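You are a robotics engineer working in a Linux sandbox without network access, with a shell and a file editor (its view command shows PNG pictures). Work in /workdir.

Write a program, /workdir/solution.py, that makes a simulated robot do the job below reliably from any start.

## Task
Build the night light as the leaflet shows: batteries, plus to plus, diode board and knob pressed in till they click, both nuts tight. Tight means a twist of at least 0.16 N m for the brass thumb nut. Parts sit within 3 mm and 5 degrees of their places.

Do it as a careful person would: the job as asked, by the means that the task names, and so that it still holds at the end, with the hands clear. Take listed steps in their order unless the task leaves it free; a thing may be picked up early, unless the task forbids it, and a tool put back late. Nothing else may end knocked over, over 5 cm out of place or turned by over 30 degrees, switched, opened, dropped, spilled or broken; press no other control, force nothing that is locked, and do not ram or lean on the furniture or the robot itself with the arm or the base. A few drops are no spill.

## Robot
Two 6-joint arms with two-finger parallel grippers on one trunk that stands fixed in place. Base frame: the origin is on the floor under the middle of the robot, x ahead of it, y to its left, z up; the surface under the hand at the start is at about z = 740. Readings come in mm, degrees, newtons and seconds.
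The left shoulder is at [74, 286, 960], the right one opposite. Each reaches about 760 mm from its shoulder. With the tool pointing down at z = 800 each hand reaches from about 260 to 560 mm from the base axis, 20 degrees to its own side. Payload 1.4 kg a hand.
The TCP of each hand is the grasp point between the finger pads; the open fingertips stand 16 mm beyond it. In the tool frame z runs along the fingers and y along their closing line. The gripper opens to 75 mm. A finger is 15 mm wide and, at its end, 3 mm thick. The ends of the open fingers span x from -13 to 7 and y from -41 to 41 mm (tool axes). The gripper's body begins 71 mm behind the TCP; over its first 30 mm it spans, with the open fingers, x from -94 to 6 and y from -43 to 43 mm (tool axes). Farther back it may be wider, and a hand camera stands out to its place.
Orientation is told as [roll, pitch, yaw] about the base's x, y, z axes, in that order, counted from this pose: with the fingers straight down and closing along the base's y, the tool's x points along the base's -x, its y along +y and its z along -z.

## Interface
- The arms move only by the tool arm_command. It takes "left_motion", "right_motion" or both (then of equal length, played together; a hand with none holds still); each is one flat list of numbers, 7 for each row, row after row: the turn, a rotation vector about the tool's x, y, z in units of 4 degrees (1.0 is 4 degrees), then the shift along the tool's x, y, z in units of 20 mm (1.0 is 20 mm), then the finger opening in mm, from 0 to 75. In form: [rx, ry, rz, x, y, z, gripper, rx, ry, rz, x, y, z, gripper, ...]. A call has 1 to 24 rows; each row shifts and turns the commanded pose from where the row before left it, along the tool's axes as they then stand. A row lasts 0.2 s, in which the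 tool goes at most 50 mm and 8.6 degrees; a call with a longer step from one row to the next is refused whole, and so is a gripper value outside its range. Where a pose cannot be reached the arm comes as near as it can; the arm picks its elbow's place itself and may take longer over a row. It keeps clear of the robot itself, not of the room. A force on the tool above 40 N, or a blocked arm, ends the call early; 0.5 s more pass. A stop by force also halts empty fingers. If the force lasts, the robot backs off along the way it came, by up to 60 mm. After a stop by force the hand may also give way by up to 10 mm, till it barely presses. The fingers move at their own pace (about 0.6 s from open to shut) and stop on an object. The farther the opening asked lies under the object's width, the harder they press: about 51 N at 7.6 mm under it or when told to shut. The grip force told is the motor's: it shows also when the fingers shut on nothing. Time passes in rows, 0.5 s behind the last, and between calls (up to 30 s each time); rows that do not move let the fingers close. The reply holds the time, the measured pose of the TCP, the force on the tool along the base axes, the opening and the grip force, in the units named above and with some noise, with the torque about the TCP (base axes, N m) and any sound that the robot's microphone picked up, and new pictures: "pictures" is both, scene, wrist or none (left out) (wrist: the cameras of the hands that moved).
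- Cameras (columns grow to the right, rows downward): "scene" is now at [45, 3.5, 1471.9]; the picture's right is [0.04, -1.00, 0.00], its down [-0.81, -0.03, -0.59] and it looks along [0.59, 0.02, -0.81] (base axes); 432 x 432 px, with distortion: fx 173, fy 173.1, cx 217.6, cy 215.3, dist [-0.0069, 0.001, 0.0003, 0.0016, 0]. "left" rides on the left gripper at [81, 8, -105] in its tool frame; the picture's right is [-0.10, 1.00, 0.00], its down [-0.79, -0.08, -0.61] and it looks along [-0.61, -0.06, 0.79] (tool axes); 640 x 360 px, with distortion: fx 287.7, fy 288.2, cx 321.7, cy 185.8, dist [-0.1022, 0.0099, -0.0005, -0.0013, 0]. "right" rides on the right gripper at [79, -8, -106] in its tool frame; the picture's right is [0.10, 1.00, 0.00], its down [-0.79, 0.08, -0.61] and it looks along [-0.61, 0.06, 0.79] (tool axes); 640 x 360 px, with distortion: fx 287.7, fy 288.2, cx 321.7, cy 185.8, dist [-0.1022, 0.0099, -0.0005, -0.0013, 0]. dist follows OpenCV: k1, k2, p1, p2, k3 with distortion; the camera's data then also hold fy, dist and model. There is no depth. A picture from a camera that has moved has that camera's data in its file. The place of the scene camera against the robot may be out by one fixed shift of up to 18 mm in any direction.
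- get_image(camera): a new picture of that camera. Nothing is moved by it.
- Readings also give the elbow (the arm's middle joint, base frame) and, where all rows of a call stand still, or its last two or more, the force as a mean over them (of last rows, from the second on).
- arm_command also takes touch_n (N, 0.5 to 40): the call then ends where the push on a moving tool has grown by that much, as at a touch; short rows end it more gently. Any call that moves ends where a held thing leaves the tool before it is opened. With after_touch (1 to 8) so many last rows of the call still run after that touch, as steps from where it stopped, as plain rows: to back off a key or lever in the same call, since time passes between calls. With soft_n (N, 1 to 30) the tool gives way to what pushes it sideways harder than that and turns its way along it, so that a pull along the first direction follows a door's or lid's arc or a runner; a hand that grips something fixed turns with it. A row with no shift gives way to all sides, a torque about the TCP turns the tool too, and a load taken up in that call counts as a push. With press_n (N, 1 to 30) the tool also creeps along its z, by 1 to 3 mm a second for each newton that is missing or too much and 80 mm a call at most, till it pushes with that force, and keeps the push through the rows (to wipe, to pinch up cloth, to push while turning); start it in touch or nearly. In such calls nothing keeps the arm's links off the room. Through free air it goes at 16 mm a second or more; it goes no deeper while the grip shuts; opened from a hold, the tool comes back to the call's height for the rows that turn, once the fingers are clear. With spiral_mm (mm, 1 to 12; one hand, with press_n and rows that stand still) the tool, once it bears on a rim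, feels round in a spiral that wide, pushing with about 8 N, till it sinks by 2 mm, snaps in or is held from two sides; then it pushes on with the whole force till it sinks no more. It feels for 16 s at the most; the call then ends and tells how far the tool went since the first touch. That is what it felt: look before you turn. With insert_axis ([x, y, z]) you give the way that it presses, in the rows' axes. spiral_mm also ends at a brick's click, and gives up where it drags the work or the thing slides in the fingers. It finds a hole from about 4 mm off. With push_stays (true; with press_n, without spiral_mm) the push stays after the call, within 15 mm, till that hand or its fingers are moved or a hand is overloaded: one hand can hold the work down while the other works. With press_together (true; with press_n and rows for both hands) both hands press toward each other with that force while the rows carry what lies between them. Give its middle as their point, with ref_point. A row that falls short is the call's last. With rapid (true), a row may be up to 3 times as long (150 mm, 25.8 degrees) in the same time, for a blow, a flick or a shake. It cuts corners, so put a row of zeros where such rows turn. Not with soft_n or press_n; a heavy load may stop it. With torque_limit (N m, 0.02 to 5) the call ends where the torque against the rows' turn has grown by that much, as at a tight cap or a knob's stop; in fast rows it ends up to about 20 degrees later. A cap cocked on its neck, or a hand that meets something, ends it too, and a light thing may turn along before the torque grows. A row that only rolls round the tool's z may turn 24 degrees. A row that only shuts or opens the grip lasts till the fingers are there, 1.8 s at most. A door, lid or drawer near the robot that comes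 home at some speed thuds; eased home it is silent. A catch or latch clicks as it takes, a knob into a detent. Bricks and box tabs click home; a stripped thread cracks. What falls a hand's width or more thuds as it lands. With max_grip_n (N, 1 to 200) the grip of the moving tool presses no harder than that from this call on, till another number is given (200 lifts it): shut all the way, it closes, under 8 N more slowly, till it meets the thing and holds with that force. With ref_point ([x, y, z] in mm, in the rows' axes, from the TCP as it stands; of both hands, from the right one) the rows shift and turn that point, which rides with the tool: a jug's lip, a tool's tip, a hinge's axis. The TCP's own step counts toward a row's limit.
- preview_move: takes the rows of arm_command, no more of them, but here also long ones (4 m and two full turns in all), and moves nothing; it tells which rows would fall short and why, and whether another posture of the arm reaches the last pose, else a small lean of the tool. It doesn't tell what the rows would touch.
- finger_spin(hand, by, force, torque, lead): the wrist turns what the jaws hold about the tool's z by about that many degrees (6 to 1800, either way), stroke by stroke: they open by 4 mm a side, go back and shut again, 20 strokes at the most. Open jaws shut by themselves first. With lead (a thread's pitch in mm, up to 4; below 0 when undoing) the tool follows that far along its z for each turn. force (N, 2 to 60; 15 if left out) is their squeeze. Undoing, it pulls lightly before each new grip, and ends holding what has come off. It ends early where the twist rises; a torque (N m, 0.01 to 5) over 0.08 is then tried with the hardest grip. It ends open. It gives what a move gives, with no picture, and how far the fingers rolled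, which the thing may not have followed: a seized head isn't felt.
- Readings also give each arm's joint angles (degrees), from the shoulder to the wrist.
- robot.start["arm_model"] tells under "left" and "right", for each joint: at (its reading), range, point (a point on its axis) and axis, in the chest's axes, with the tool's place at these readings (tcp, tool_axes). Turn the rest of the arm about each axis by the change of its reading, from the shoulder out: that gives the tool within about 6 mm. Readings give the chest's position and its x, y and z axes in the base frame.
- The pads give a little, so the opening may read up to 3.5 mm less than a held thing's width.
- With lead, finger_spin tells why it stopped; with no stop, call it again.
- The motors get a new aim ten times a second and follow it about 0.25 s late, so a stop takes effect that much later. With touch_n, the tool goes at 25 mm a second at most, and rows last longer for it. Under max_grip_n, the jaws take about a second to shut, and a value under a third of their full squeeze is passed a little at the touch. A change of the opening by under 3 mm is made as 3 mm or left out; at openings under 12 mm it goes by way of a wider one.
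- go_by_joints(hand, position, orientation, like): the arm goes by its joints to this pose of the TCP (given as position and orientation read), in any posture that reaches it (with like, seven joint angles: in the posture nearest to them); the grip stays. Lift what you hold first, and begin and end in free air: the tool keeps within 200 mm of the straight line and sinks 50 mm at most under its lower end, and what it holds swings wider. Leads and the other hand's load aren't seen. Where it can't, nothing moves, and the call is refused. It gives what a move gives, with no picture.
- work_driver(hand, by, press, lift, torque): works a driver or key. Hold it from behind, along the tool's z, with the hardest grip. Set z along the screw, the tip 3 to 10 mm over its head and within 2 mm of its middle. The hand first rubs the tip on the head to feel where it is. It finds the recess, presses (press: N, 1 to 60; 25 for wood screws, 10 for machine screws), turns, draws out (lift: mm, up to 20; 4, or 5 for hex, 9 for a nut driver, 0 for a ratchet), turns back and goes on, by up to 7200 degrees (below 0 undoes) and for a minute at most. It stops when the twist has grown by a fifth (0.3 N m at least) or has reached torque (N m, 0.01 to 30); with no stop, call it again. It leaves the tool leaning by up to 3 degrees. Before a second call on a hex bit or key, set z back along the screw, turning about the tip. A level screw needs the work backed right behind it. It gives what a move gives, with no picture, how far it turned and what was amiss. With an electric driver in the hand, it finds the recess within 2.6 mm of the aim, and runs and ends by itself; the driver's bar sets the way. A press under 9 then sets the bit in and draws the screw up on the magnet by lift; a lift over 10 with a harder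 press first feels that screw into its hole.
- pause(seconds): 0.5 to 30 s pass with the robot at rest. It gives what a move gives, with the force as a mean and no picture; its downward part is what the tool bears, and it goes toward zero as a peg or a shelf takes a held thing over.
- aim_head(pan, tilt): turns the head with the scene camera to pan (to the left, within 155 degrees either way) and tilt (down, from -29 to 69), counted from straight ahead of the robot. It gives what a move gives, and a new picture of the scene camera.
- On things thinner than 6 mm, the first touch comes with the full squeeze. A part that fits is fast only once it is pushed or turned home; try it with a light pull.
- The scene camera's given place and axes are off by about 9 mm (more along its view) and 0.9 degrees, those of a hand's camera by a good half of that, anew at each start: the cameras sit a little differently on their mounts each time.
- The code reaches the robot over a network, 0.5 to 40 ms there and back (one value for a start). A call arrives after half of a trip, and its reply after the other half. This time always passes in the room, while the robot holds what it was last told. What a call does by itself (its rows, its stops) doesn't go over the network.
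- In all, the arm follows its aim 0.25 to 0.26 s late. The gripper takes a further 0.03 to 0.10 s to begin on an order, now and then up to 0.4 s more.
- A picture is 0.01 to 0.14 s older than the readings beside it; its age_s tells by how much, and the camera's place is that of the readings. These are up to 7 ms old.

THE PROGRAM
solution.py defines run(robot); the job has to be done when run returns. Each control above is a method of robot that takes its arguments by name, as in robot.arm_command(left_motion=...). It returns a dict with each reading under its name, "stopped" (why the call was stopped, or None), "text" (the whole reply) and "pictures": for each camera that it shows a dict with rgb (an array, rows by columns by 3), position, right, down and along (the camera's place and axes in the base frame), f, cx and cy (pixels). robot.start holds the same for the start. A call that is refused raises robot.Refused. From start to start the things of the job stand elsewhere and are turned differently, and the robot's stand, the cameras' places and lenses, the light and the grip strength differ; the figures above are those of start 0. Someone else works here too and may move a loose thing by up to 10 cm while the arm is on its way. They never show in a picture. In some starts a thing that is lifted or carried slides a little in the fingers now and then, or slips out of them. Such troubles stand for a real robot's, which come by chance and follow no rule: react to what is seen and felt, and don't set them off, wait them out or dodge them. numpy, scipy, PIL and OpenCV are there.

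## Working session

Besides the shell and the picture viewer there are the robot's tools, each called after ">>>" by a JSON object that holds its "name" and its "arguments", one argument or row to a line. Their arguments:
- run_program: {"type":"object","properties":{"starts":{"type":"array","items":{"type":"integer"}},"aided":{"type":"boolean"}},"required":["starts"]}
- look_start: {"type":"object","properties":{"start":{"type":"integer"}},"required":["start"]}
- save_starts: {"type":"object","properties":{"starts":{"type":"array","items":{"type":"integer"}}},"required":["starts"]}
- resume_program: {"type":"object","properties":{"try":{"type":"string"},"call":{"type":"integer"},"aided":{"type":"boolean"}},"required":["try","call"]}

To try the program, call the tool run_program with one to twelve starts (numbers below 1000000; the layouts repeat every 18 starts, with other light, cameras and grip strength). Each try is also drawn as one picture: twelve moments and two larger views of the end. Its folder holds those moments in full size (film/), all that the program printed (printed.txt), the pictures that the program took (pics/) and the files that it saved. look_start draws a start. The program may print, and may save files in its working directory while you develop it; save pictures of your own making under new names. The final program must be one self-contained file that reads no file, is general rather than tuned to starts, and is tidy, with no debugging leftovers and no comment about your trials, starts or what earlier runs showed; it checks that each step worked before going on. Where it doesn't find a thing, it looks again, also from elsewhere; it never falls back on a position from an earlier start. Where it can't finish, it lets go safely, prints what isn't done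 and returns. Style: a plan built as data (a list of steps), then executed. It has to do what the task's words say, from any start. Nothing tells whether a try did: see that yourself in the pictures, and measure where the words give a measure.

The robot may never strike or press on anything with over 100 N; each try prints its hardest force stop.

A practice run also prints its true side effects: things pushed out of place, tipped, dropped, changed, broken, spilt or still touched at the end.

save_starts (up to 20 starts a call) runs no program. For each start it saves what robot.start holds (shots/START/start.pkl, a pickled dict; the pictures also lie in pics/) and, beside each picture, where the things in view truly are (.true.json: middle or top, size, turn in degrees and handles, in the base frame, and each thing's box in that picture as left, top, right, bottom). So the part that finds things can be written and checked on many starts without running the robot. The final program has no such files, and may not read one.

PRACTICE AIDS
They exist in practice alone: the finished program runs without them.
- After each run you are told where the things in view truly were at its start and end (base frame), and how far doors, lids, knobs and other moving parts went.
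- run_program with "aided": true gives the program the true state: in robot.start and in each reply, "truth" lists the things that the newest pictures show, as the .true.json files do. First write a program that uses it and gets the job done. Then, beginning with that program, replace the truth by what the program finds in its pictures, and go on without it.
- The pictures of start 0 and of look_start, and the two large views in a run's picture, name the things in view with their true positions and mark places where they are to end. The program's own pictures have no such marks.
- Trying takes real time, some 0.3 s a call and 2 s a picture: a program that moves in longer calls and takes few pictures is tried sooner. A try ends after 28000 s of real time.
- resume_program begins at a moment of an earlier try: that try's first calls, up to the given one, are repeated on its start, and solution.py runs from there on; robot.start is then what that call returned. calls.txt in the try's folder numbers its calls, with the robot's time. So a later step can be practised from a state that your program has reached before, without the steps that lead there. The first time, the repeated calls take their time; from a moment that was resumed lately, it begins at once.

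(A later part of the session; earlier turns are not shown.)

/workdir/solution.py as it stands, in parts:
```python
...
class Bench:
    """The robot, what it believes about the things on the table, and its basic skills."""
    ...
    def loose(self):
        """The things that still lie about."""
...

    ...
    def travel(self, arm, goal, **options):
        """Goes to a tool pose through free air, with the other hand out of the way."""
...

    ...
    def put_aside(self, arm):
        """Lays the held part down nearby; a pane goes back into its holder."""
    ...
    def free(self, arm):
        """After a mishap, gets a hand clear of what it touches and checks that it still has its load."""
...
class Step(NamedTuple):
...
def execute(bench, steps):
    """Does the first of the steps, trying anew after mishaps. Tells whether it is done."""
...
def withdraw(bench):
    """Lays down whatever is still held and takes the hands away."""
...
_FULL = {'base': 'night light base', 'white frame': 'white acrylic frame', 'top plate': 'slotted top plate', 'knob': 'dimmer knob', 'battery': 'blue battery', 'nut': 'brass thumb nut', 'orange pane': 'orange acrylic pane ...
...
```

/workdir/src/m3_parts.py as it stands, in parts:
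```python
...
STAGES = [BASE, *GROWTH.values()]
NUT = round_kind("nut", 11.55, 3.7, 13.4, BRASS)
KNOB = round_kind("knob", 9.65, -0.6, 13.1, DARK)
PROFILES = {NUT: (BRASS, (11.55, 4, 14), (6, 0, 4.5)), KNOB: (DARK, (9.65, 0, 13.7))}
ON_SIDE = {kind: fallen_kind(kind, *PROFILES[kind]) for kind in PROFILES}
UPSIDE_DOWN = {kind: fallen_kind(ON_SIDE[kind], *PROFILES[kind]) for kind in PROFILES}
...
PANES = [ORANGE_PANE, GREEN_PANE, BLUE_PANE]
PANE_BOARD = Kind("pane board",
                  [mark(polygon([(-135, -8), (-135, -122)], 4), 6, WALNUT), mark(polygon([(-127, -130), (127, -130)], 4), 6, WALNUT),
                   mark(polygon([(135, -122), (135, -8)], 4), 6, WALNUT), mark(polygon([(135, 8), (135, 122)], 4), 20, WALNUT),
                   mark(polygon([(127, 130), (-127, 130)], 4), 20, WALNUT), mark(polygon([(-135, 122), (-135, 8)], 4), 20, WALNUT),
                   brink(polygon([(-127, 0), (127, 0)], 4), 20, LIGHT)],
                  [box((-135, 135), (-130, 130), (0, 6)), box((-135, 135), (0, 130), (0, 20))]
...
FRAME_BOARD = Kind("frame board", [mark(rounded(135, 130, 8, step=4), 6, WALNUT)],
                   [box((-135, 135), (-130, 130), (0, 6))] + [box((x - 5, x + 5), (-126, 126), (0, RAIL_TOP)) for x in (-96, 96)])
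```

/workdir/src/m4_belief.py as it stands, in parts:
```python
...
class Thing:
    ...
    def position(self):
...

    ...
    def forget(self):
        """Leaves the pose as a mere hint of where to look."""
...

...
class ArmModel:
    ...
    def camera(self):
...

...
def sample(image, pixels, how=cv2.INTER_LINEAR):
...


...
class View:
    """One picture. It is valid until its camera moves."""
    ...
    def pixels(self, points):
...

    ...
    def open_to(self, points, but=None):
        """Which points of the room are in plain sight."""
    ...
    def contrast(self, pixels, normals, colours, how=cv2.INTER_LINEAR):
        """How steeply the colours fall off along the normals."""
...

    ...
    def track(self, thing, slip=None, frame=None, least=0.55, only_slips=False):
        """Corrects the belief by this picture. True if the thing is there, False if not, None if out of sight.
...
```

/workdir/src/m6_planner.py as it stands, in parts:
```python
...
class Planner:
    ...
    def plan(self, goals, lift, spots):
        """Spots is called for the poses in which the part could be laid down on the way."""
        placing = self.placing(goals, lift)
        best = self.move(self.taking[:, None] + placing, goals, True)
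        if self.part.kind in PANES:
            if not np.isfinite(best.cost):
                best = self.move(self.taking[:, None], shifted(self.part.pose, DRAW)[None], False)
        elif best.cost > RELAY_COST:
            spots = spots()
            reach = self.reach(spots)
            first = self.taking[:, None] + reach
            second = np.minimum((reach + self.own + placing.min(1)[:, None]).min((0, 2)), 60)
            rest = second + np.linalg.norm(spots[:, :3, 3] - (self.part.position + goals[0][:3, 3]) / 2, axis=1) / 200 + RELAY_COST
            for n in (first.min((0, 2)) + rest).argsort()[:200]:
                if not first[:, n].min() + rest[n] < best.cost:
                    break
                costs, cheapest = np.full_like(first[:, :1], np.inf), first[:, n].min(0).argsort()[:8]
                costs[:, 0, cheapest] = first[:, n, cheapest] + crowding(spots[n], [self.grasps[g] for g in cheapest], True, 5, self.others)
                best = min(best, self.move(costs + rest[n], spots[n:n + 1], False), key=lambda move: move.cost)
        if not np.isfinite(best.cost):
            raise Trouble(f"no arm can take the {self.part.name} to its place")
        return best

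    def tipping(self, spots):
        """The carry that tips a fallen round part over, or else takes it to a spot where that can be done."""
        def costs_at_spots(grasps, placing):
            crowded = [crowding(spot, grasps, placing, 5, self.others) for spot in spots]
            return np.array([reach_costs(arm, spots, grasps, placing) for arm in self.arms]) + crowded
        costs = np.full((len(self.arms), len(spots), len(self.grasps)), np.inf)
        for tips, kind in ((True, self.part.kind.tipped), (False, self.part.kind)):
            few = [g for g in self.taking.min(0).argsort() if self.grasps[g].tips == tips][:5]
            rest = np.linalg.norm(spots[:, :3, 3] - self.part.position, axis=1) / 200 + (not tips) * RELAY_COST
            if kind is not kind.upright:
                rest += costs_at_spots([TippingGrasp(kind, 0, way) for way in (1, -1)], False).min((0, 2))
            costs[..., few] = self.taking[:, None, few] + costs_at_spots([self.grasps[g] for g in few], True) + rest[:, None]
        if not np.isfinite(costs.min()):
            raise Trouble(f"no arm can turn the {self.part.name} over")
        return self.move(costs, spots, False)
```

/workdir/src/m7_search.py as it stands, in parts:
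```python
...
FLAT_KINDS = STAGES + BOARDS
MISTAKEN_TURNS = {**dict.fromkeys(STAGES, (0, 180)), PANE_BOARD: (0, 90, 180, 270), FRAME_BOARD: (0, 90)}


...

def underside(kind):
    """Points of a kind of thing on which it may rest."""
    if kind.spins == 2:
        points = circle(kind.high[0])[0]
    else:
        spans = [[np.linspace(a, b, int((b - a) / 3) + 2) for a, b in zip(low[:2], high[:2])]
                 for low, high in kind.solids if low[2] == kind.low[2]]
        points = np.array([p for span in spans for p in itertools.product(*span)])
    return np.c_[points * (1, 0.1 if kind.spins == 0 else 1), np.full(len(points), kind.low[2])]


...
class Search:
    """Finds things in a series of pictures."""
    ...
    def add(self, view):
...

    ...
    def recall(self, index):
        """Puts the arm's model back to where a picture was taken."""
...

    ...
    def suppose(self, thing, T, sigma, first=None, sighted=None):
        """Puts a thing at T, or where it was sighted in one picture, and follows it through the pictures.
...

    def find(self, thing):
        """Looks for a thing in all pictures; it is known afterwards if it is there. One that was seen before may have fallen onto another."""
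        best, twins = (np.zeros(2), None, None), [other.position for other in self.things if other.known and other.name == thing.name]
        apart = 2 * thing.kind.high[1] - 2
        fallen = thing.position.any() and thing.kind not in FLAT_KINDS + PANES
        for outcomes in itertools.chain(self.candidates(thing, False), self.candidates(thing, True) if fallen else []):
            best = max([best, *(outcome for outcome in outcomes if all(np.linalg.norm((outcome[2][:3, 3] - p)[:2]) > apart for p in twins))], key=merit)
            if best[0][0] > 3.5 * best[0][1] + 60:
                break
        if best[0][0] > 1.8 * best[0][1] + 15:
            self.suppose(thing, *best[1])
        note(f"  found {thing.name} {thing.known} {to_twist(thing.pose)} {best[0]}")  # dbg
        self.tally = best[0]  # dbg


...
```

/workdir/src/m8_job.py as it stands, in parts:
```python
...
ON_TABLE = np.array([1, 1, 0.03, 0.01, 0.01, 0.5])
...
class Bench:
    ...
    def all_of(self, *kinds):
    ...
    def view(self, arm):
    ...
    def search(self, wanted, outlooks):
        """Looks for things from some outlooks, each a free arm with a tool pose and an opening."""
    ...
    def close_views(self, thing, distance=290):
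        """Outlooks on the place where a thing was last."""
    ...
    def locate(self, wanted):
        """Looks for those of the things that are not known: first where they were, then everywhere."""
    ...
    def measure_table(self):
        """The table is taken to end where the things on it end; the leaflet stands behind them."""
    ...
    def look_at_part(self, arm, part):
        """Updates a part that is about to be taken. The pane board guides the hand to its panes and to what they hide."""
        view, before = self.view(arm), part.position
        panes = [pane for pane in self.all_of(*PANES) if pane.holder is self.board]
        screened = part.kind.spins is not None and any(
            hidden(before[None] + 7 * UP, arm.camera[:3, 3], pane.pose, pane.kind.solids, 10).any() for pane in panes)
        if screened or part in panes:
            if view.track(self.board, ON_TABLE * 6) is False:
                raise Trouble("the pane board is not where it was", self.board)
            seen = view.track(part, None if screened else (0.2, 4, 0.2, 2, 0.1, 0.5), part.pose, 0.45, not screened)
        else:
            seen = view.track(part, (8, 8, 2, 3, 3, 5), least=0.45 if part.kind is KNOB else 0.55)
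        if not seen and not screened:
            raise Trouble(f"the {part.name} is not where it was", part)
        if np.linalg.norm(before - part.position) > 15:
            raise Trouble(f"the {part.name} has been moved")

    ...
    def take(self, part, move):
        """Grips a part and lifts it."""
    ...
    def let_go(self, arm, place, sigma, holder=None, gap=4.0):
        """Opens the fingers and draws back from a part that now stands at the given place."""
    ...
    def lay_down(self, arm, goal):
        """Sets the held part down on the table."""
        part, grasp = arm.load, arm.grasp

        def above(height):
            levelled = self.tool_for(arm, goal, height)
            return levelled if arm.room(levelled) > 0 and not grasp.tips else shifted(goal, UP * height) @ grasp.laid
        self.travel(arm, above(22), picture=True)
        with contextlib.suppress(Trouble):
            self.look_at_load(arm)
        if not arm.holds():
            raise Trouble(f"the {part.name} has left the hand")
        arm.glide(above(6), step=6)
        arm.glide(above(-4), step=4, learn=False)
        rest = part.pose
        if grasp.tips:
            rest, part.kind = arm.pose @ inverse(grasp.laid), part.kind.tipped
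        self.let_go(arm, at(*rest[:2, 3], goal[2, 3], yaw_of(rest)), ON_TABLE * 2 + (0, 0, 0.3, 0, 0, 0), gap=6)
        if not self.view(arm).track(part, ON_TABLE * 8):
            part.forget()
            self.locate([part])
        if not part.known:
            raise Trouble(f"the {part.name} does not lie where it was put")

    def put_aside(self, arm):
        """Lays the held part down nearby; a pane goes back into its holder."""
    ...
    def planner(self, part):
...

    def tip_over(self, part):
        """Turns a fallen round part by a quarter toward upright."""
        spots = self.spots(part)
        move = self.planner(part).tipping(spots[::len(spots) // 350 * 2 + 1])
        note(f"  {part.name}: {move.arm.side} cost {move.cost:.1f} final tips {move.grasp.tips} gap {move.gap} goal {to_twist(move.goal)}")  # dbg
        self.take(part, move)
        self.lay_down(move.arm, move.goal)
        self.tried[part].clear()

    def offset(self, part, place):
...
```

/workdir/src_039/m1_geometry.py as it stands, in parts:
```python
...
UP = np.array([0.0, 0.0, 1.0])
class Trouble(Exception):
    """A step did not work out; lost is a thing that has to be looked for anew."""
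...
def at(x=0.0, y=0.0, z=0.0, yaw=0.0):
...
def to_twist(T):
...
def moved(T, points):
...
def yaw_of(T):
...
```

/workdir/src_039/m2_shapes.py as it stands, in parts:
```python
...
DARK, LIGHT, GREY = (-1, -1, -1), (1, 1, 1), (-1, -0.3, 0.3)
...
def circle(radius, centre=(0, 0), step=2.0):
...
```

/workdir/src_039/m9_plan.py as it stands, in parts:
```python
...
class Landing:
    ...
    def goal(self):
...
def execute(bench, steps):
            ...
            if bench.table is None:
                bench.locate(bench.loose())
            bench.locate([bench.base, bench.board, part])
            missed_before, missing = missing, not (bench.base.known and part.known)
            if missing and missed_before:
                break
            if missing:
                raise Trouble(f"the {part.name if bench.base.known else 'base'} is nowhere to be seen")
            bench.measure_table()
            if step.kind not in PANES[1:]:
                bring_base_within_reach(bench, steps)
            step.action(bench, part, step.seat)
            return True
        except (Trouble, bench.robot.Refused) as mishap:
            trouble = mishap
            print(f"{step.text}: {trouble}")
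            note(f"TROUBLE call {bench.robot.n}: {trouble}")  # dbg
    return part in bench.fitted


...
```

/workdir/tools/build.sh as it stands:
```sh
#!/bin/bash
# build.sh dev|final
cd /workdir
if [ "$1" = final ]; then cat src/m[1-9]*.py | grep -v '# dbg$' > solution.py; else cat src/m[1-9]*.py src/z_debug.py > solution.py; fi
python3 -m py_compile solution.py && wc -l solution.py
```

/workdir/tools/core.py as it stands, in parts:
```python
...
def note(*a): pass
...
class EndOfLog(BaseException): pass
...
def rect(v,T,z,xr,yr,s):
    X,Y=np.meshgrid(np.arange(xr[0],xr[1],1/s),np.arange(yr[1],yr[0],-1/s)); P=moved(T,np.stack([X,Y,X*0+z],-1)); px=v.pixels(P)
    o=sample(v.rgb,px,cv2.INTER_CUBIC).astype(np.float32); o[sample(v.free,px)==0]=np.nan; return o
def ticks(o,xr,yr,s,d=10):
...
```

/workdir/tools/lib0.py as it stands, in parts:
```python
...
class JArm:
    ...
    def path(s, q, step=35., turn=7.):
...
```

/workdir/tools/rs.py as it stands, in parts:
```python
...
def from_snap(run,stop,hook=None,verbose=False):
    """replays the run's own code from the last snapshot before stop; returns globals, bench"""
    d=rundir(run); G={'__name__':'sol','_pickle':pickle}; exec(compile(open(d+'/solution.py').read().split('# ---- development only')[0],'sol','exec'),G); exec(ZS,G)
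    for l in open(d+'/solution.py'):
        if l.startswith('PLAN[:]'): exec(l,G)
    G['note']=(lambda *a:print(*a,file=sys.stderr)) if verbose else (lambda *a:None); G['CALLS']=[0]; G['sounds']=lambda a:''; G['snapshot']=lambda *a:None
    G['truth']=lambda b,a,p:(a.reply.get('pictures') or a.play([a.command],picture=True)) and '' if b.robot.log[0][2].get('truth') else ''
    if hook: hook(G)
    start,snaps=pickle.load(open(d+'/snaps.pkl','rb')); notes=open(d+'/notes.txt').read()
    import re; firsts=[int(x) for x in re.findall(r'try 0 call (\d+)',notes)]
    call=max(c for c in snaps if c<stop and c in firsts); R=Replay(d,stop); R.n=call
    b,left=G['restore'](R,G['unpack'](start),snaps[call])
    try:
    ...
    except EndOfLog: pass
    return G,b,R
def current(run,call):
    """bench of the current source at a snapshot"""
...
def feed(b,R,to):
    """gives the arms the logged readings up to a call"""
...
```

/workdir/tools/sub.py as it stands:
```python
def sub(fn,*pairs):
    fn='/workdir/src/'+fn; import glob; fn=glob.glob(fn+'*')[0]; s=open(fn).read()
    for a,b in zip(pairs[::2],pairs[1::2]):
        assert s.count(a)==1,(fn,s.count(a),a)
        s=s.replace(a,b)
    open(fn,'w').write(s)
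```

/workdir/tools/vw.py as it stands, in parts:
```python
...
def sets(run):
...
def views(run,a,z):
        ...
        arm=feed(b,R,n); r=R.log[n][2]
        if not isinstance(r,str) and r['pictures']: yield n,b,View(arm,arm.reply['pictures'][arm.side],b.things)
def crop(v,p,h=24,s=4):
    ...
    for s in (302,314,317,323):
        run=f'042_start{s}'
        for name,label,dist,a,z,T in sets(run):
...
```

View /workdir/view/nut.png

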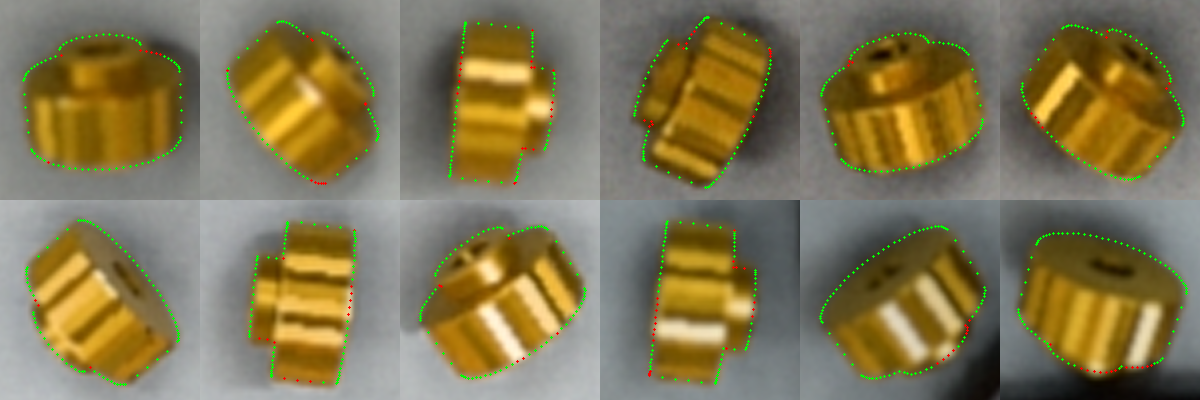

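View /workdir/view/knob.png

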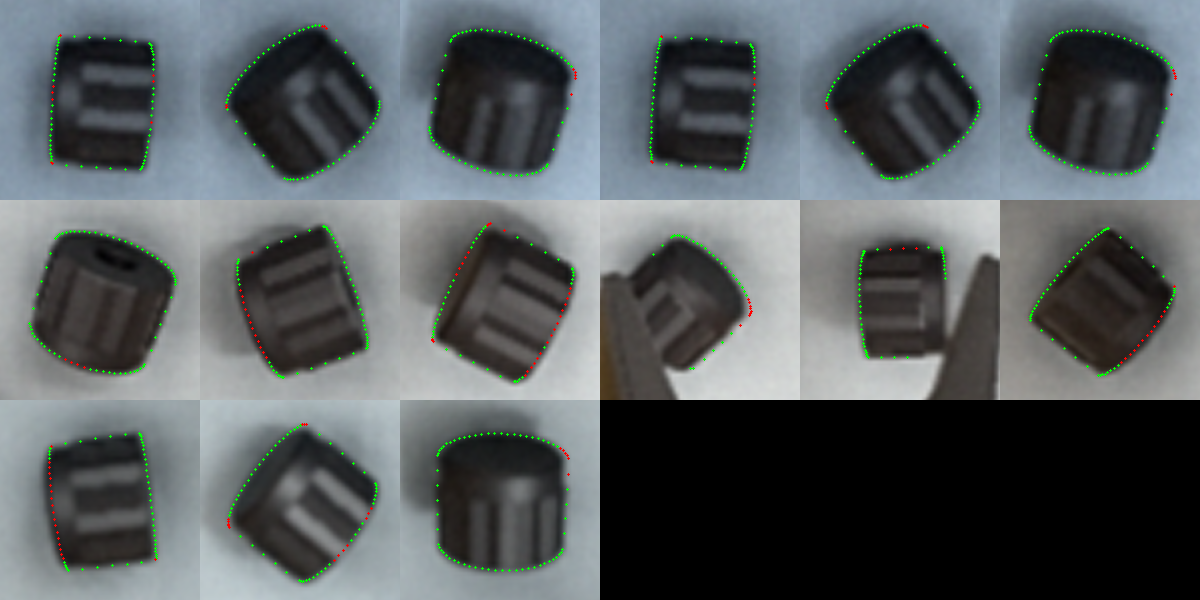

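```bash
cd /workdir && python3 - <<'EOF'
import sys; sys.path.insert(0,'tools')
from sub import sub
sub('m3','KNOB: (DARK, (9.65, 0, 13.7))}','KNOB: (DARK, (9.8, 0, 12), (8.8, 11, 14.3))}')
sub('m7','''MISTAKEN_TURNS = {**dict.fromkeys(STAGES, (0, 180)), PANE_BOARD: (0, 90, 180, 270), FRAME_BOARD: (0, 90)}
''','''MISTAKEN_TURNS = {**dict.fromkeys([*STAGES, *ON_SIDE.values()], (0, 180)), PANE_BOARD: (0, 90, 180, 270), FRAME_BOARD: (0, 90)}
# Upside down, a nut shows the rim of its collar and the knob that of its bore: about the radius, and the least contrast.
RINGS = {NUT: (7.0, 0.04), KNOB: (3.5, 0.2)}
''')
sub('m7','''def underside(kind):''','''def ring_contrast(view, T, radius):
    """How marked a ring is on the top face of a round part at T; None unless that face is in plain sight from nearby."""
    ways = circle(1, step=np.pi / 24)[0]
    points = moved(T, [np.c_[ways * (radius + step / 2), np.full(len(ways), 13.5)] for step in range(-3, 4)])
    if np.linalg.norm(view.source.camera[:3, 3] - T[:3, 3]) > 240 or not view.open_to(points[-1] + UP).all():
        return None
    sectors = sample(view.smooth, view.pixels(points))[..., :2].reshape(7, 8, -1).mean(2) + 1
    return np.median(abs(sectors[2:] - sectors[:-2]).max(0)) / sectors.mean()


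def underside(kind):''')
sub('m7','''    def find(self, thing):
        """Looks for a thing in all pictures; it is known afterwards if it is there. One that was seen before may have fallen onto another."""
        best, twins = (np.zeros(2), None, None), [other.position for other in self.things if other.known and other.name == thing.name]
        apart = 2 * thing.kind.high[1] - 2
        fallen = thing.position.any() and thing.kind not in FLAT_KINDS + PANES
        for outcomes''','''    def likeliest(self, thing, fallen):
        """The best outcome for a thing. If it has fallen, it may lie on another."""
        best, twins = (np.zeros(2), None, None), [other.position for other in self.things if other.known and other.name == thing.name]
        apart = 2 * thing.kind.high[1] - 2
        for outcomes''')
sub('m7','''        if best[0][0] > 1.8 * best[0][1] + 15:
            self.suppose(thing, *best[1])
        note(f"  found {thing.name} {thing.known} {to_twist(thing.pose)} {best[0]}")  # dbg
        self.tally = best[0]  # dbg
''','''        return best

    def upside_down(self, thing):
        radius, least = RINGS[thing.kind]
        contrasts = list(filter(None, (ring_contrast(self.recall(index), thing.pose, radius) for index in range(len(self.shots)))))
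        note("    rings", np.round(contrasts, 3).tolist())  # dbg
        return bool(contrasts) and np.median(contrasts) > least

    def find(self, thing):
        """Looks for a thing in all pictures; it is known afterwards if it is there. One that was seen before may have fallen."""
        upright, sighted = thing.kind.upright, []
        fallen = thing.position.any() and upright not in FLAT_KINDS + PANES
        for kind in [ON_SIDE[upright], upright] if fallen and upright in ON_SIDE else [upright]:
            thing.kind = kind
            tally, option, _ = self.likeliest(thing, fallen)
            note(f"    as {kind.spins}: {tally}")  # dbg
            if tally[0] > 1.8 * tally[1] + 15:
                sighted.append((tally, option, kind))
        if sighted:
            tally, option, thing.kind = max(sighted, key=merit)
            self.suppose(thing, *option)
            if thing.dropped and thing.kind in RINGS and self.upside_down(thing):
                thing.kind = UPSIDE_DOWN[upright]
        note(f"  found {thing.name} {thing.known} {to_twist(thing.pose)} {tally} {'' if thing.kind is upright else 'DOWN' if thing.kind.spins else 'SIDE'}")  # dbg
        self.tally = tally  # dbg
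''')
sub('m8','screened = part.kind.spins is not None and any(','screened = part.kind.upright.spins is not None and any(')
sub('m8','least=0.45 if part.kind is KNOB else 0.55','least=0.45 if part.kind.upright is KNOB else 0.55')
sub('m8','''        self.let_go(arm, at(*rest[:2, 3], goal[2, 3], yaw_of(rest)), ON_TABLE * 2 + (0, 0, 0.3, 0, 0, 0), gap=6)
        if not self.view(arm).track(part, ON_TABLE * 8):
            part.forget()
            self.locate([part])
        if not part.known:
            raise Trouble(f"the {part.name} does not lie where it was put")
''','''        self.let_go(arm, at(*rest[:2, 3], goal[2, 3], yaw_of(rest)), ON_TABLE * 2 + (0, 0, 0.3, 0, 0, 0), gap=6)
        kind = part.kind
        if not self.view(arm).track(part, ON_TABLE * 8):
            part.forget()
            self.locate([part])
        if not part.known or part.kind is not kind:
            raise Trouble(f"the {part.name} does not lie as it was put")
''')
sub('m8','''    def tip_over(self, part):
        """Turns a fallen round part by a quarter toward upright."""
        spots = self.spots(part)
        move = self.planner(part).tipping(spots[::len(spots) // 350 * 2 + 1])
        note(f"  {part.name}: {move.arm.side} cost {move.cost:.1f} final tips {move.grasp.tips} gap {move.gap} goal {to_twist(move.goal)}")  # dbg
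        self.take(part, move)
        self.lay_down(move.arm, move.goal)
        self.tried[part].clear()
''','''    def set_upright(self, part):
        """Has a close look at a round part that has fallen, and tips it over by quarter turns till it stands the right way up."""
        for _ in range(6):
            part.dropped = True
            self.search([part], self.close_views(part, 190))
            self.locate([part])
            if not part.known:
                break
            if part.kind in ON_SIDE:
                part.dropped = False
                return
            spots = self.spots(part)
            move = self.planner(part).tipping(spots[::len(spots) // 350 * 2 + 1])
            note(f"  {part.name}: {move.arm.side} cost {move.cost:.1f} final tips {move.grasp.tips} gap {move.gap} goal {to_twist(move.goal)}")  # dbg
            self.take(part, move)
            self.lay_down(move.arm, move.goal)
            self.tried[part].clear()
        raise Trouble(f"the {part.name} cannot be set upright")
''')
sub('m9','''            bench.measure_table()
            if step.kind''','''            bench.measure_table()
            if step.kind in ON_SIDE and (part.dropped or part.kind is not step.kind):
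                bench.set_upright(part)
            if step.kind''')
sub('m8','''            if part.kind in ON_SIDE:
                part.dropped''','''            if part.kind is part.kind.upright:
                part.dropped''')
sub('m8','''        for _ in range(6):
            part.dropped = True
            self.search''','''        part.dropped = True
        for _ in range(6):
            self.search''')
EOF
cd tools; cat > po.py <<'EOF'
from vw import *
import core
for s in (302,314,317,323):
    run=f'042_start{s}'
    for name,label,dist,a,z,T in sets(run):
        if name not in sys.argv[1:]: continue
        b,R=current(run,a); S=Search(b.belief,b.things)
        for n in range(a+1,z+1):
            arm=feed(b,R,n); r=R.log[n][2]
            if not isinstance(r,str) and r['pictures']: S.add(View(arm,arm.reply['pictures'][arm.side],b.things))
        part=min(b.all_of(NUT if name=='nut' else KNOB),key=lambda t:np.linalg.norm(t.position[:2]-T[0][:2])); up=part.kind.upright
        print(s,name,dist,a,T,to_twist(part.pose).round()); core.note=lambda *a: 'try' in a[0] or print(*a,end=' |')
        part.dropped=True; part.forget(); t0=time.time(); S.find(part); print(f'{time.time()-t0:.0f}s')
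EOF
python3 po.py nut > /tmp/n.txt 2>&1 & python3 po.py knob > /tmp/k.txt 2>&1; wait; cat /tmp/n.txt /tmp/k.txt | sed 's/np.float32//g'
```

```text
302 nut 190 55 ([328.0, 53.0, 752.0], 150.0, 90) [325.  54. 740.  -0.  -0.  60.]
    as None: [227.  31.] |    as 2: [0. 0.] |  found nut True [ 328.89   53.35  739.74    0.06    0.02 -119.97] [227.  31.] SIDE |5s
302 nut 290 65 ([328.0, 53.0, 752.0], 150.0, 90) [325.  54. 740.  -0.  -0.  60.]
    as None: [235.  24.] |    as 2: [0. 0.] |  found nut True [ 329.16   52.91  739.97    0.04    0.02 -119.96] [235.  24.] SIDE |6s
302 nut 190 86 ([314.0, 109.0, 747.0], 16.0, 180) [327.  94. 764. -40. -68. -51.]
    as None: [0. 0.] |    as 2: [216.   3.] |    rings [0.06599999964237213, 0.06400000303983688, 0.05299999937415123] |  found nut True [314.56 110.34 739.5   -0.92  -0.33  -0.03] [216.   3.] DOWN |12s
314 nut 190 55 ([325.0, 45.0, 752.0], 30.0, 90) [325.  47. 740.  -0.   0. 120.]
    as None: [234.  23.] |    as 2: [0. 0.] |  found nut True [326.05  45.68 739.99  -0.01  -0.02 -60.57] [234.  23.] SIDE |6s
314 nut 290 65 ([325.0, 45.0, 752.0], 30.0, 90) [325.  47. 740.  -0.   0. 120.]
    as None: [239.  17.] |    as 2: [103.55  25.  ] |  found nut True [325.84  45.23 739.98   0.01   0.02 -60.15] [239.  17.] SIDE |8s
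314 nut 190 86 ([326.0, 47.0, 747.0], -90.0, 180) [328.  50. 740.  -0.   0.  30.]
    as None: [0. 0.] |    as 2: [219.   4.] |    rings [0.10300000011920929, 0.05400000140070915, 0.10999999940395355] |  found nut True [326.71  48.82 739.65  -0.01  -0.14   0.01] [219.   4.] DOWN |10s
314 nut 290 92 ([326.0, 47.0, 747.0], -90.0, 180) [328.  50. 740.  -0.   0.  30.]
    as None: [136.  62.] |    as 2: [223.   0.] |    rings [] |  found nut True [326.61  48.62 739.92   0.    -0.01  -0.21] [223.   0.]  |13s
314 nut 190 131 ([353.0, 49.0, 747.0], 132.0, 0) [352.  51. 740.   0.  -0.  30.]
    as None: [0. 0.] |    as 2: [210.  13.] |    rings [0.013000000268220901, 0.02199999988079071, 0.027000000700354576] |  found nut True [354.24  50.42 739.96  -0.23  -0.12  -0.01] [210.  13.]  |9s
317 nut 190 52 ([333.0, -322.0, 752.0], 149.0, 90) [ 336. -321.  740.    0.    0. -120.]
    as None: [236.  17.] |    as 2: [70. 25.] |  found nut True [ 334.92 -322.73  739.7     0.05   -0.08   59.16] [236.  17.] SIDE |6s
317 nut 290 59 ([333.0, -322.0, 752.0], 149.0, 90) [ 336. -321.  740.    0.    0. -120.]
    as None: [244.  13.] |    as 2: [144.  79.] |  found nut True [ 334.5  -322.99  739.89   -0.05    0.09   59.51] [244.  13.] SIDE |9s
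317 nut 190 80 ([310.0, -325.0, 747.0], -5.0, 180) [ 311. -326.  740.   -0.   -0.   90.]
    as None: [0. 0.] |    as 2: [216.   6.] |    rings [0.0860000029206276, 0.07000000029802322, 0.06599999964237213] |  found nut True [ 310.82 -325.94  739.45   -0.44   -0.4     0.02] [216.   6.] DOWN |10s
317 nut 290 86 ([310.0, -325.0, 747.0], -5.0, 180) [ 311. -326.  740.   -0.   -0.   90.]
    as None: [0. 0.] |    as 2: [223.   0.] |    rings [] |  found nut True [ 310.63 -326.06  739.55   -0.34   -0.34   -0.01] [223.   0.]  |12s
317 nut 190 121 ([312.0, -324.0, 747.0], 32.0, 0) [ 313. -324.  740.   -0.   -0.   90.]
    as None: [0. 0.] |    as 2: [209.  13.] |    rings [0.010999999940395355, 0.009999999776482582, 0.007000000216066837] |  found nut True [ 312.59 -325.1   739.97   -0.02    0.01   -0.01] [209.  13.]  |9s
323 nut 190 56 ([304.0, -63.0, 752.0], 149.0, 90) [303. -64. 740.  -0.   0.  60.]
    as None: [215.  44.] |    as 2: [0. 0.] |  found nut True [ 303.55  -63.6   740.02   -0.08   -0.05 -121.57] [215.  44.] SIDE |4s
323 nut 290 63 ([304.0, -63.0, 752.0], 149.0, 90) [303. -64. 740.  -0.   0.  60.]
    as None: [203.  56.] |    as 2: [0. 0.] |  found nut True [ 303.55  -63.11  739.99   -0.07   -0.04 -121.92] [203.  56.] SIDE |12s
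323 nut 190 89 ([322.0, 75.0, 747.0], -139.0, 180) [ 322.   75.  740.   -0.   -0. -150.]
    as None: [0. 0.] |    as 2: [221.   2.] |    rings [0.07800000160932541, 0.08500000089406967, 0.07699999958276749] |  found nut True [323.56  76.52 739.88   0.01  -0.01   0.01] [221.   2.] DOWN |10s
323 nut 290 96 ([322.0, 75.0, 747.0], -139.0, 180) [ 322.   75.  740.   -0.   -0. -150.]
    as None: [97.85 73.  ] |    as 2: [223.   0.] |    rings [] |  found nut True [322.71  76.98 739.92  -0.01  -0.02   0.06] [223.   0.]  |15s
323 nut 190 140 ([301.0, -74.0, 747.0], 96.0, 0) [300. -73. 740.  -0.   0. 150.]
    as None: [0. 0.] |    as 2: [205.  19.] |    rings [0.007000000216066837, 0.013000000268220901, 0.01600000075995922] |  found nut True [300.8  -74.75 740.     0.04  -0.     0.02] [205.  19.]  |9s
302 knob 190 100 ([388.0, -103.0, 753.0], -17.0, 0) [ 390. -103.  746.    1.   -1.   -0.]
    as None: [113.05  93.  ] |    as 2: [144.  60.] |    rings [0.004999999888241291, 0.009999999776482582, 0.006000000052154064] |  found knob True [ 389.1  -102.92  746.01    0.02    0.01    0.  ] [144.  60.]  |25s
314 knob 190 160 ([352.0, -28.0, 750.0], -30.0, 90) [351. -25. 740.   0.  -0.  60.]
    as None: [220.  18.] |    as 2: [19. 17.] |  found knob True [ 352.06  -26.82  739.91   -2.78   -1.56 -121.11] [220.  18.] SIDE |12s
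314 knob 290 166 ([352.0, -28.0, 750.0], -30.0, 90) [351. -25. 740.   0.  -0.  60.]
    as None: [230.  11.] |    as 2: [150.  50.] |  found knob True [ 352.27  -27.    739.86   -2.68   -1.51 -121.48] [230.  11.] SIDE |13s
314 knob 190 180 ([352.0, -28.0, 750.0], -30.0, 90) [351. -25. 740.   0.  -0.  60.]
    as None: [222.  17.] |    as 2: [78.85 51.  ] |  found knob True [ 352.26  -26.84  739.9    -2.8    -1.57 -121.39] [222.  17.] SIDE |12s
317 knob 190 141 ([381.0, -129.0, 750.0], -149.0, 90) [ 381. -127.  740.    0.   -0.  120.]
    as None: [222.  12.] |    as 2: [43.7 23. ] |  found knob True [ 381.54 -129.22  739.78    0.21    0.4   -59.09] [222.  12.] SIDE |8s
317 knob 290 147 ([381.0, -129.0, 750.0], -149.0, 90) [ 381. -127.  740.    0.   -0.  120.]
    as None: [229.   6.] |    as 2: [138.  63.] |  found knob True [ 381.2  -128.89  739.83    0.39    0.69  -59.21] [229.   6.] SIDE |13s
317 knob 190 169 ([378.0, -121.0, 747.0], 27.0, 180) [ 382. -123.  740.    0.   -0.  -30.]
    as None: [103.  57.] |    as 2: [200.   1.] |    rings [0.6869999766349792, 0.8080000281333923, 0.8769999742507935] |  found knob True [ 379.1  -121.73  739.98    0.02   -0.06    0.  ] [200.   1.] DOWN |17s
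317 knob 290 175 ([378.0, -121.0, 747.0], 27.0, 180) [ 382. -123.  740.    0.   -0.  -30.]
    as None: [134.  50.] |    as 2: [200.   1.] |    rings [] |  found knob True [ 379.3  -121.86  739.97    0.27   -0.96    0.02] [200.   1.]  |30s
317 knob 190 208 ([437.0, -133.0, 750.0], 11.0, 90) [ 385. -126.  740.   -0.   -0.  -60.]
    as None: [142.  38.] |    as 2: [49.  2.] |  found knob True [ 438.45 -133.23  739.7     1.8     0.16 -170.47] [142.  38.] SIDE |25s
323 knob 190 250 ([396.0, -101.0, 750.0], -30.0, 90) [394. -97. 740.   0.   0.  61.]
    as None: [223.  18.] |    as 2: [75.05 51.  ] |  found knob True [ 396.05 -101.15  739.9    -1.2    -0.69 -119.6 ] [223.  18.] SIDE |12s
```

```bash
cd /workdir && python3 - <<'EOF'
import sys; sys.path.insert(0,'tools')
from sub import sub
sub('m7','''MISTAKEN_TURNS = {**dict.fromkeys([*STAGES, *ON_SIDE.values()], (0, 180)), PANE_BOARD: (0, 90, 180, 270), FRAME_BOARD: (0, 90)}''',
'''MISTAKEN_TURNS = {**dict.fromkeys([*STAGES, ON_SIDE[NUT]], (0, 180)), **dict.fromkeys([PANE_BOARD, ON_SIDE[KNOB]], (0, 90, 180, 270)),
                  FRAME_BOARD: (0, 90)}''')
sub('m7','''            tally, option, thing.kind = max(sighted, key=merit)
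''','''            _, option, thing.kind = max(sighted, key=merit)
            tally = max(sighted, key=merit)[0]  # dbg
''')
EOF
tools/build.sh dev; cat > tools/test_tip.py <<'EOF'

def bring_base_within_reach(bench, steps): pass
def _report(bench, part, seat):
    arm, T, o = bench.close_views(part, 190)[0]; bench.travel(arm, T, grip=o, picture=True)
    note("RESULT", part.name, part.position, [(t['centre'], t['tilt']) for t in bench.robot.truth if t['name'] == _FULL[part.name]])
def _run(robot):
    bench = Bench(robot); bench.locate(bench.loose()); bench.measure_table()
    pick = int(abs(bench.base.position[1])) % 2
    for kind, number, tips in ((KNOB, 0, 1 + pick), (NUT, 0, 2 - pick)):
        part = bench.all_of(kind)[number]
        try:
            part.kind = UPSIDE_DOWN[kind]
            while part.kind is not (ON_SIDE[kind] if tips == 1 else kind):
                spots = bench.spots(part); move = bench.planner(part).tipping(spots[::len(spots) // 350 * 2 + 1])
                bench.take(part, move); bench.lay_down(move.arm, move.goal); bench.tried[part].clear()
        except Trouble as e:
            note("SETUP", e)
            for arm in bench.arms:
                bench.free(arm)
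                if arm.load: bench.put_aside(arm)
        note("FALLEN", part.name, tips, [(t['centre'], t['tilt']) for t in bench.robot.truth if t['name'] == _FULL[part.name]])
        part.kind = kind; part.dropped = True; part.forget()
        execute(bench, [Step("test " + part.name, _report, kind, number, None)])
    withdraw(bench)
EOF
cat tools/test_tip.py >> solution.py; python3 -m py_compile solution.py; cp -r src src_043
```

```text
2795 solution.py
```

```bash
cd /workdir/tools && cat > rc.py <<'EOF'
from rs import *
import re
for d in sorted(glob.glob('/workdir/runs/041_*')+glob.glob('/workdir/runs/039_*')):
    run=d.split('/')[-1]; notes=open(d+'/notes.txt').read(); out=[]
    for name,call in re.findall(r'== (first nut|second nut|knob) try 0 call (\d+)',notes):
        def hook(G):
            f=G['Bench'].look_at_part
            def look(b,arm,part):
                f(b,arm,part)
                if part.name in ('nut','knob'):
                    v=b.view(arm); c=ring_contrast(v,part.pose,7 if part.name=='nut' else 3.5); out.append((part.name,c and round(float(c),3),int(np.linalg.norm(arm.camera[:3,3]-part.position)))); raise EndOfLog()
            G['Bench'].look_at_part=look
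        try: from_snap(run,int(call)+1,lambda G:None) if 0 else None; 
        except Exception: pass
        nxt=[int(x) for x in re.findall(r'try 0 call (\d+)',notes) if int(x)>int(call)]
        try: from_snap(run,min(nxt+[int(call)+60]),hook)
        except Exception as e: out.append(repr(e)[:30])
    print(run,out,flush=True)
EOF
nohup python3 rc.py > /tmp/rc.txt 2>&1 &
```

```text
(no output)
```

>>> {"name": "run_program", "arguments": {
  "starts": [302,317,310,319],
  "aided": true
}}

```text
start 302: the program ran to its end; ended at 445 s after 167 calls; force stops 0; side effects: none; picture: runs/043_start302/film.png
truly, at the start (base frame, mm): night light base middle [417.0, 213.0, 769.0], turned -12.0 degrees; walnut frame middle [287.0, 554.0, 755.0], turned 90.0 degrees; white acrylic frame middle [497.0, 513.0, 761.0], turned 92.0 degrees; slotted top plate middle [400.0, 502.0, 761.0], turned -90.0 degrees; orange acrylic pane middle [423.0, -79.0, 775.0], turned -90.0 degrees; green acrylic pane middle [498.0, -207.0, 793.0], turned -90.0 degrees; blue acrylic pane middle [498.0, -79.0, 810.0], turned -90.0 degrees; diode board middle [264.0, -161.0, 750.0], turned 116.0 degrees; dimmer knob middle [388.0, -103.0, 753.0], turned -17.0 degrees; blue battery middle [382.0, -31.0, 753.0], turned -109.0 degrees; blue battery middle [307.0, 0.0, 747.0], turned -175.0 degrees; brass thumb nut middle [322.0, -302.0, 747.0], turned 10.0 degrees; brass thumb nut middle [390.0, -171.0, 753.0], turned -73.0 degrees; frame parts board middle [400.0, 502.0, 748.0], turned -90.0 degrees; pane parts board middle [403.0, -145.0, 750.0], turned -90.0 degrees; night light leaflet middle [703.0, 215.0, 873.0], turned -82.0 degrees
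truly, at the end (base frame, mm): night light base middle [417.0, 213.0, 769.0], turned -12.0 degrees; walnut frame middle [287.0, 554.0, 755.0], turned 90.0 degrees; white acrylic frame middle [497.0, 513.0, 761.0], turned 92.0 degrees; slotted top plate middle [400.0, 502.0, 761.0], turned -90.0 degrees; orange acrylic pane middle [423.0, -79.0, 775.0], turned -90.0 degrees; green acrylic pane middle [498.0, -207.0, 793.0], turned -90.0 degrees; blue acrylic pane middle [498.0, -79.0, 810.0], turned -90.0 degrees; diode board middle [264.0, -161.0, 750.0], turned 116.0 degrees; dimmer knob middle [388.0, -103.0, 753.0], turned -17.0 degrees; blue battery middle [382.0, -31.0, 753.0], turned -109.0 degrees; blue battery middle [307.0, -1.0, 747.0], turned -176.0 degrees; brass thumb nut middle [325.0, 75.0, 747.0], turned 67.0 degrees; brass thumb nut middle [390.0, -171.0, 753.0], turned -73.0 degrees; frame parts board middle [400.0, 502.0, 748.0], turned -90.0 degrees; pane parts board middle [403.0, -145.0, 750.0], turned -90.0 degrees

start 317: the program ran to its end; ended at 311 s after 118 calls; force stops 0; side effects: none; picture: runs/043_start317/film.png
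truly, at the start (base frame, mm): night light base middle [513.0, 44.0, 769.0], turned 175.0 degrees; walnut frame middle [409.0, 336.0, 761.0], turned -101.0 degrees; white acrylic frame middle [586.0, 303.0, 761.0], turned -101.0 degrees; slotted top plate middle [498.0, 319.0, 761.0], turned -101.0 degrees; orange acrylic pane middle [523.0, -229.0, 775.0], turned -90.0 degrees; green acrylic pane middle [598.0, -357.0, 793.0], turned -90.0 degrees; blue acrylic pane middle [598.0, -229.0, 810.0], turned -90.0 degrees; diode board middle [394.0, -396.0, 751.0], turned 93.0 degrees; dimmer knob middle [416.0, -302.0, 753.0], turned -163.0 degrees; blue battery middle [377.0, -269.0, 753.0], turned 177.0 degrees; blue battery middle [298.0, -217.0, 747.0], turned 102.0 degrees; brass thumb nut middle [338.0, -333.0, 747.0], turned 45.0 degrees; brass thumb nut middle [479.0, -424.0, 753.0], turned 147.0 degrees; frame parts board middle [498.0, 319.0, 748.0], turned -101.0 degrees; pane parts board middle [503.0, -295.0, 750.0], turned -90.0 degrees
truly, at the end (base frame, mm): night light base middle [513.0, 44.0, 769.0], turned 175.0 degrees; walnut frame middle [409.0, 336.0, 761.0], turned -101.0 degrees; white acrylic frame middle [586.0, 303.0, 761.0], turned -101.0 degrees; slotted top plate middle [498.0, 319.0, 761.0], turned -101.0 degrees; orange acrylic pane middle [523.0, -229.0, 775.0], turned -90.0 degrees; green acrylic pane middle [598.0, -357.0, 793.0], turned -90.0 degrees; blue acrylic pane middle [598.0, -229.0, 810.0], turned -90.0 degrees; diode board middle [394.0, -396.0, 751.0], turned 94.0 degrees; dimmer knob middle [411.0, -123.0, 747.0], turned -104.0 degrees; blue battery middle [377.0, -269.0, 753.0], turned 177.0 degrees; blue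 battery middle [298.0, -217.0, 747.0], turned 102.0 degrees; brass thumb nut middle [338.0, -333.0, 747.0], turned 45.0 degrees; brass thumb nut middle [479.0, -424.0, 753.0], turned 147.0 degrees; frame parts board middle [498.0, 319.0, 748.0], turned -101.0 degrees; pane parts board middle [503.0, -295.0, 750.0], turned -90.0 degrees

start 310: the program ran to its end; ended at 494 s after 195 calls; force stops 0; side effects: none; picture: runs/043_start310/film.png
truly, at the start (base frame, mm): night light base middle [412.0, 143.0, 769.0], turned 155.0 degrees; walnut frame middle [326.0, 485.0, 760.0], turned -93.0 degrees; white acrylic frame middle [550.0, 528.0, 755.0], turned -84.0 degrees; slotted top plate middle [433.0, 468.0, 761.0], turned -93.0 degrees; orange acrylic pane middle [458.0, -134.0, 775.0], turned -84.0 degrees; green acrylic pane middle [547.0, -253.0, 793.0], turned -84.0 degrees; blue acrylic pane middle [533.0, -126.0, 810.0], turned -84.0 degrees; diode board middle [353.0, -315.0, 751.0], turned 92.0 degrees; dimmer knob middle [331.0, -175.0, 753.0], turned -175.0 degrees; blue battery middle [419.0, -190.0, 753.0], turned 91.0 degrees; blue battery middle [337.0, -123.0, 753.0], turned -84.0 degrees; brass thumb nut middle [357.0, -225.0, 753.0], turned -141.0 degrees; brass thumb nut middle [414.0, -263.0, 753.0], turned -62.0 degrees; pane parts board middle [446.0, -202.0, 750.0], turned -84.0 degrees; frame parts board middle [433.0, 468.0, 748.0], turned -93.0 degrees
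truly, at the end (base frame, mm): night light base middle [412.0, 143.0, 769.0], turned 155.0 degrees; walnut frame middle [326.0, 485.0, 760.0], turned -93.0 degrees; white acrylic frame middle [550.0, 528.0, 755.0], turned -84.0 degrees; slotted top plate middle [433.0, 468.0, 761.0], turned -93.0 degrees; orange acrylic pane middle [459.0, -134.0, 775.0], turned -84.0 degrees; green acrylic pane middle [548.0, -253.0, 793.0], turned -83.0 degrees; blue acrylic pane middle [534.0, -125.0, 810.0], turned -83.0 degrees; diode board middle [354.0, -315.0, 751.0], turned 92.0 degrees; dimmer knob middle [328.0, -23.0, 747.0], turned -100.0 degrees; blue battery middle [420.0, -189.0, 753.0], turned 91.0 degrees; blue battery middle [337.0, -123.0, 753.0], turned -83.0 degrees; brass thumb nut middle [358.0, -225.0, 753.0], turned -141.0 degrees; brass thumb nut middle [374.0, -1.0, 747.0], turned -97.0 degrees; frame parts board middle [433.0, 468.0, 748.0], turned -93.0 degrees; pane parts board middle [447.0, -202.0, 750.0], turned -83.0 degrees

start 319: the program ran to its end; ended at 267 s after 84 calls; force stops 0; side effects: none; picture: runs/043_start319/film.png
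truly, at the start (base frame, mm): night light base middle [453.0, -36.0, 769.0], turned -67.0 degrees; walnut frame middle [423.0, 274.0, 761.0], turned -83.0 degrees; white acrylic frame middle [602.0, 296.0, 761.0], turned -83.0 degrees; slotted top plate middle [505.0, 363.0, 760.0], turned 88.0 degrees; orange acrylic pane middle [523.0, -279.0, 775.0], turned -90.0 degrees; green acrylic pane middle [598.0, -407.0, 793.0], turned -90.0 degrees; blue acrylic pane middle [598.0, -279.0, 810.0], turned -90.0 degrees; diode board middle [347.0, -395.0, 749.0], turned -116.0 degrees; dimmer knob middle [487.0, -311.0, 753.0], turned 95.0 degrees; blue battery middle [448.0, -223.0, 753.0], turned -141.0 degrees; blue battery middle [384.0, -287.0, 753.0], turned 163.0 degrees; brass thumb nut middle [647.0, -409.0, 747.0], turned -84.0 degrees; brass thumb nut middle [475.0, -435.0, 753.0], turned -126.0 degrees; pane parts board middle [503.0, -345.0, 750.0], turned -90.0 degrees; frame parts board middle [512.0, 285.0, 748.0], turned -83.0 degrees
truly, at the end (base frame, mm): night light base middle [453.0, -36.0, 769.0], turned -67.0 degrees; walnut frame middle [423.0, 274.0, 761.0], turned -83.0 degrees; white acrylic frame middle [602.0, 296.0, 761.0], turned -83.0 degrees; slotted top plate middle [505.0, 363.0, 760.0], turned 88.0 degrees; orange acrylic pane middle [523.0, -279.0, 775.0], turned -90.0 degrees; green acrylic pane middle [598.0, -407.0, 793.0], turned -90.0 degrees; blue acrylic pane middle [598.0, -279.0, 810.0], turned -90.0 degrees; diode board middle [347.0, -395.0, 749.0], turned -116.0 degrees; dimmer knob middle [487.0, -311.0, 753.0], turned 95.0 degrees; blue battery middle [448.0, -223.0, 753.0], turned -141.0 degrees; blue battery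 middle [384.0, -287.0, 753.0], turned 163.0 degrees; brass thumb nut middle [475.0, -435.0, 753.0], turned -126.0 degrees; frame parts board middle [512.0, 285.0, 748.0], turned -83.0 degrees; pane parts board middle [503.0, -345.0, 750.0], turned -90.0 degrees
```

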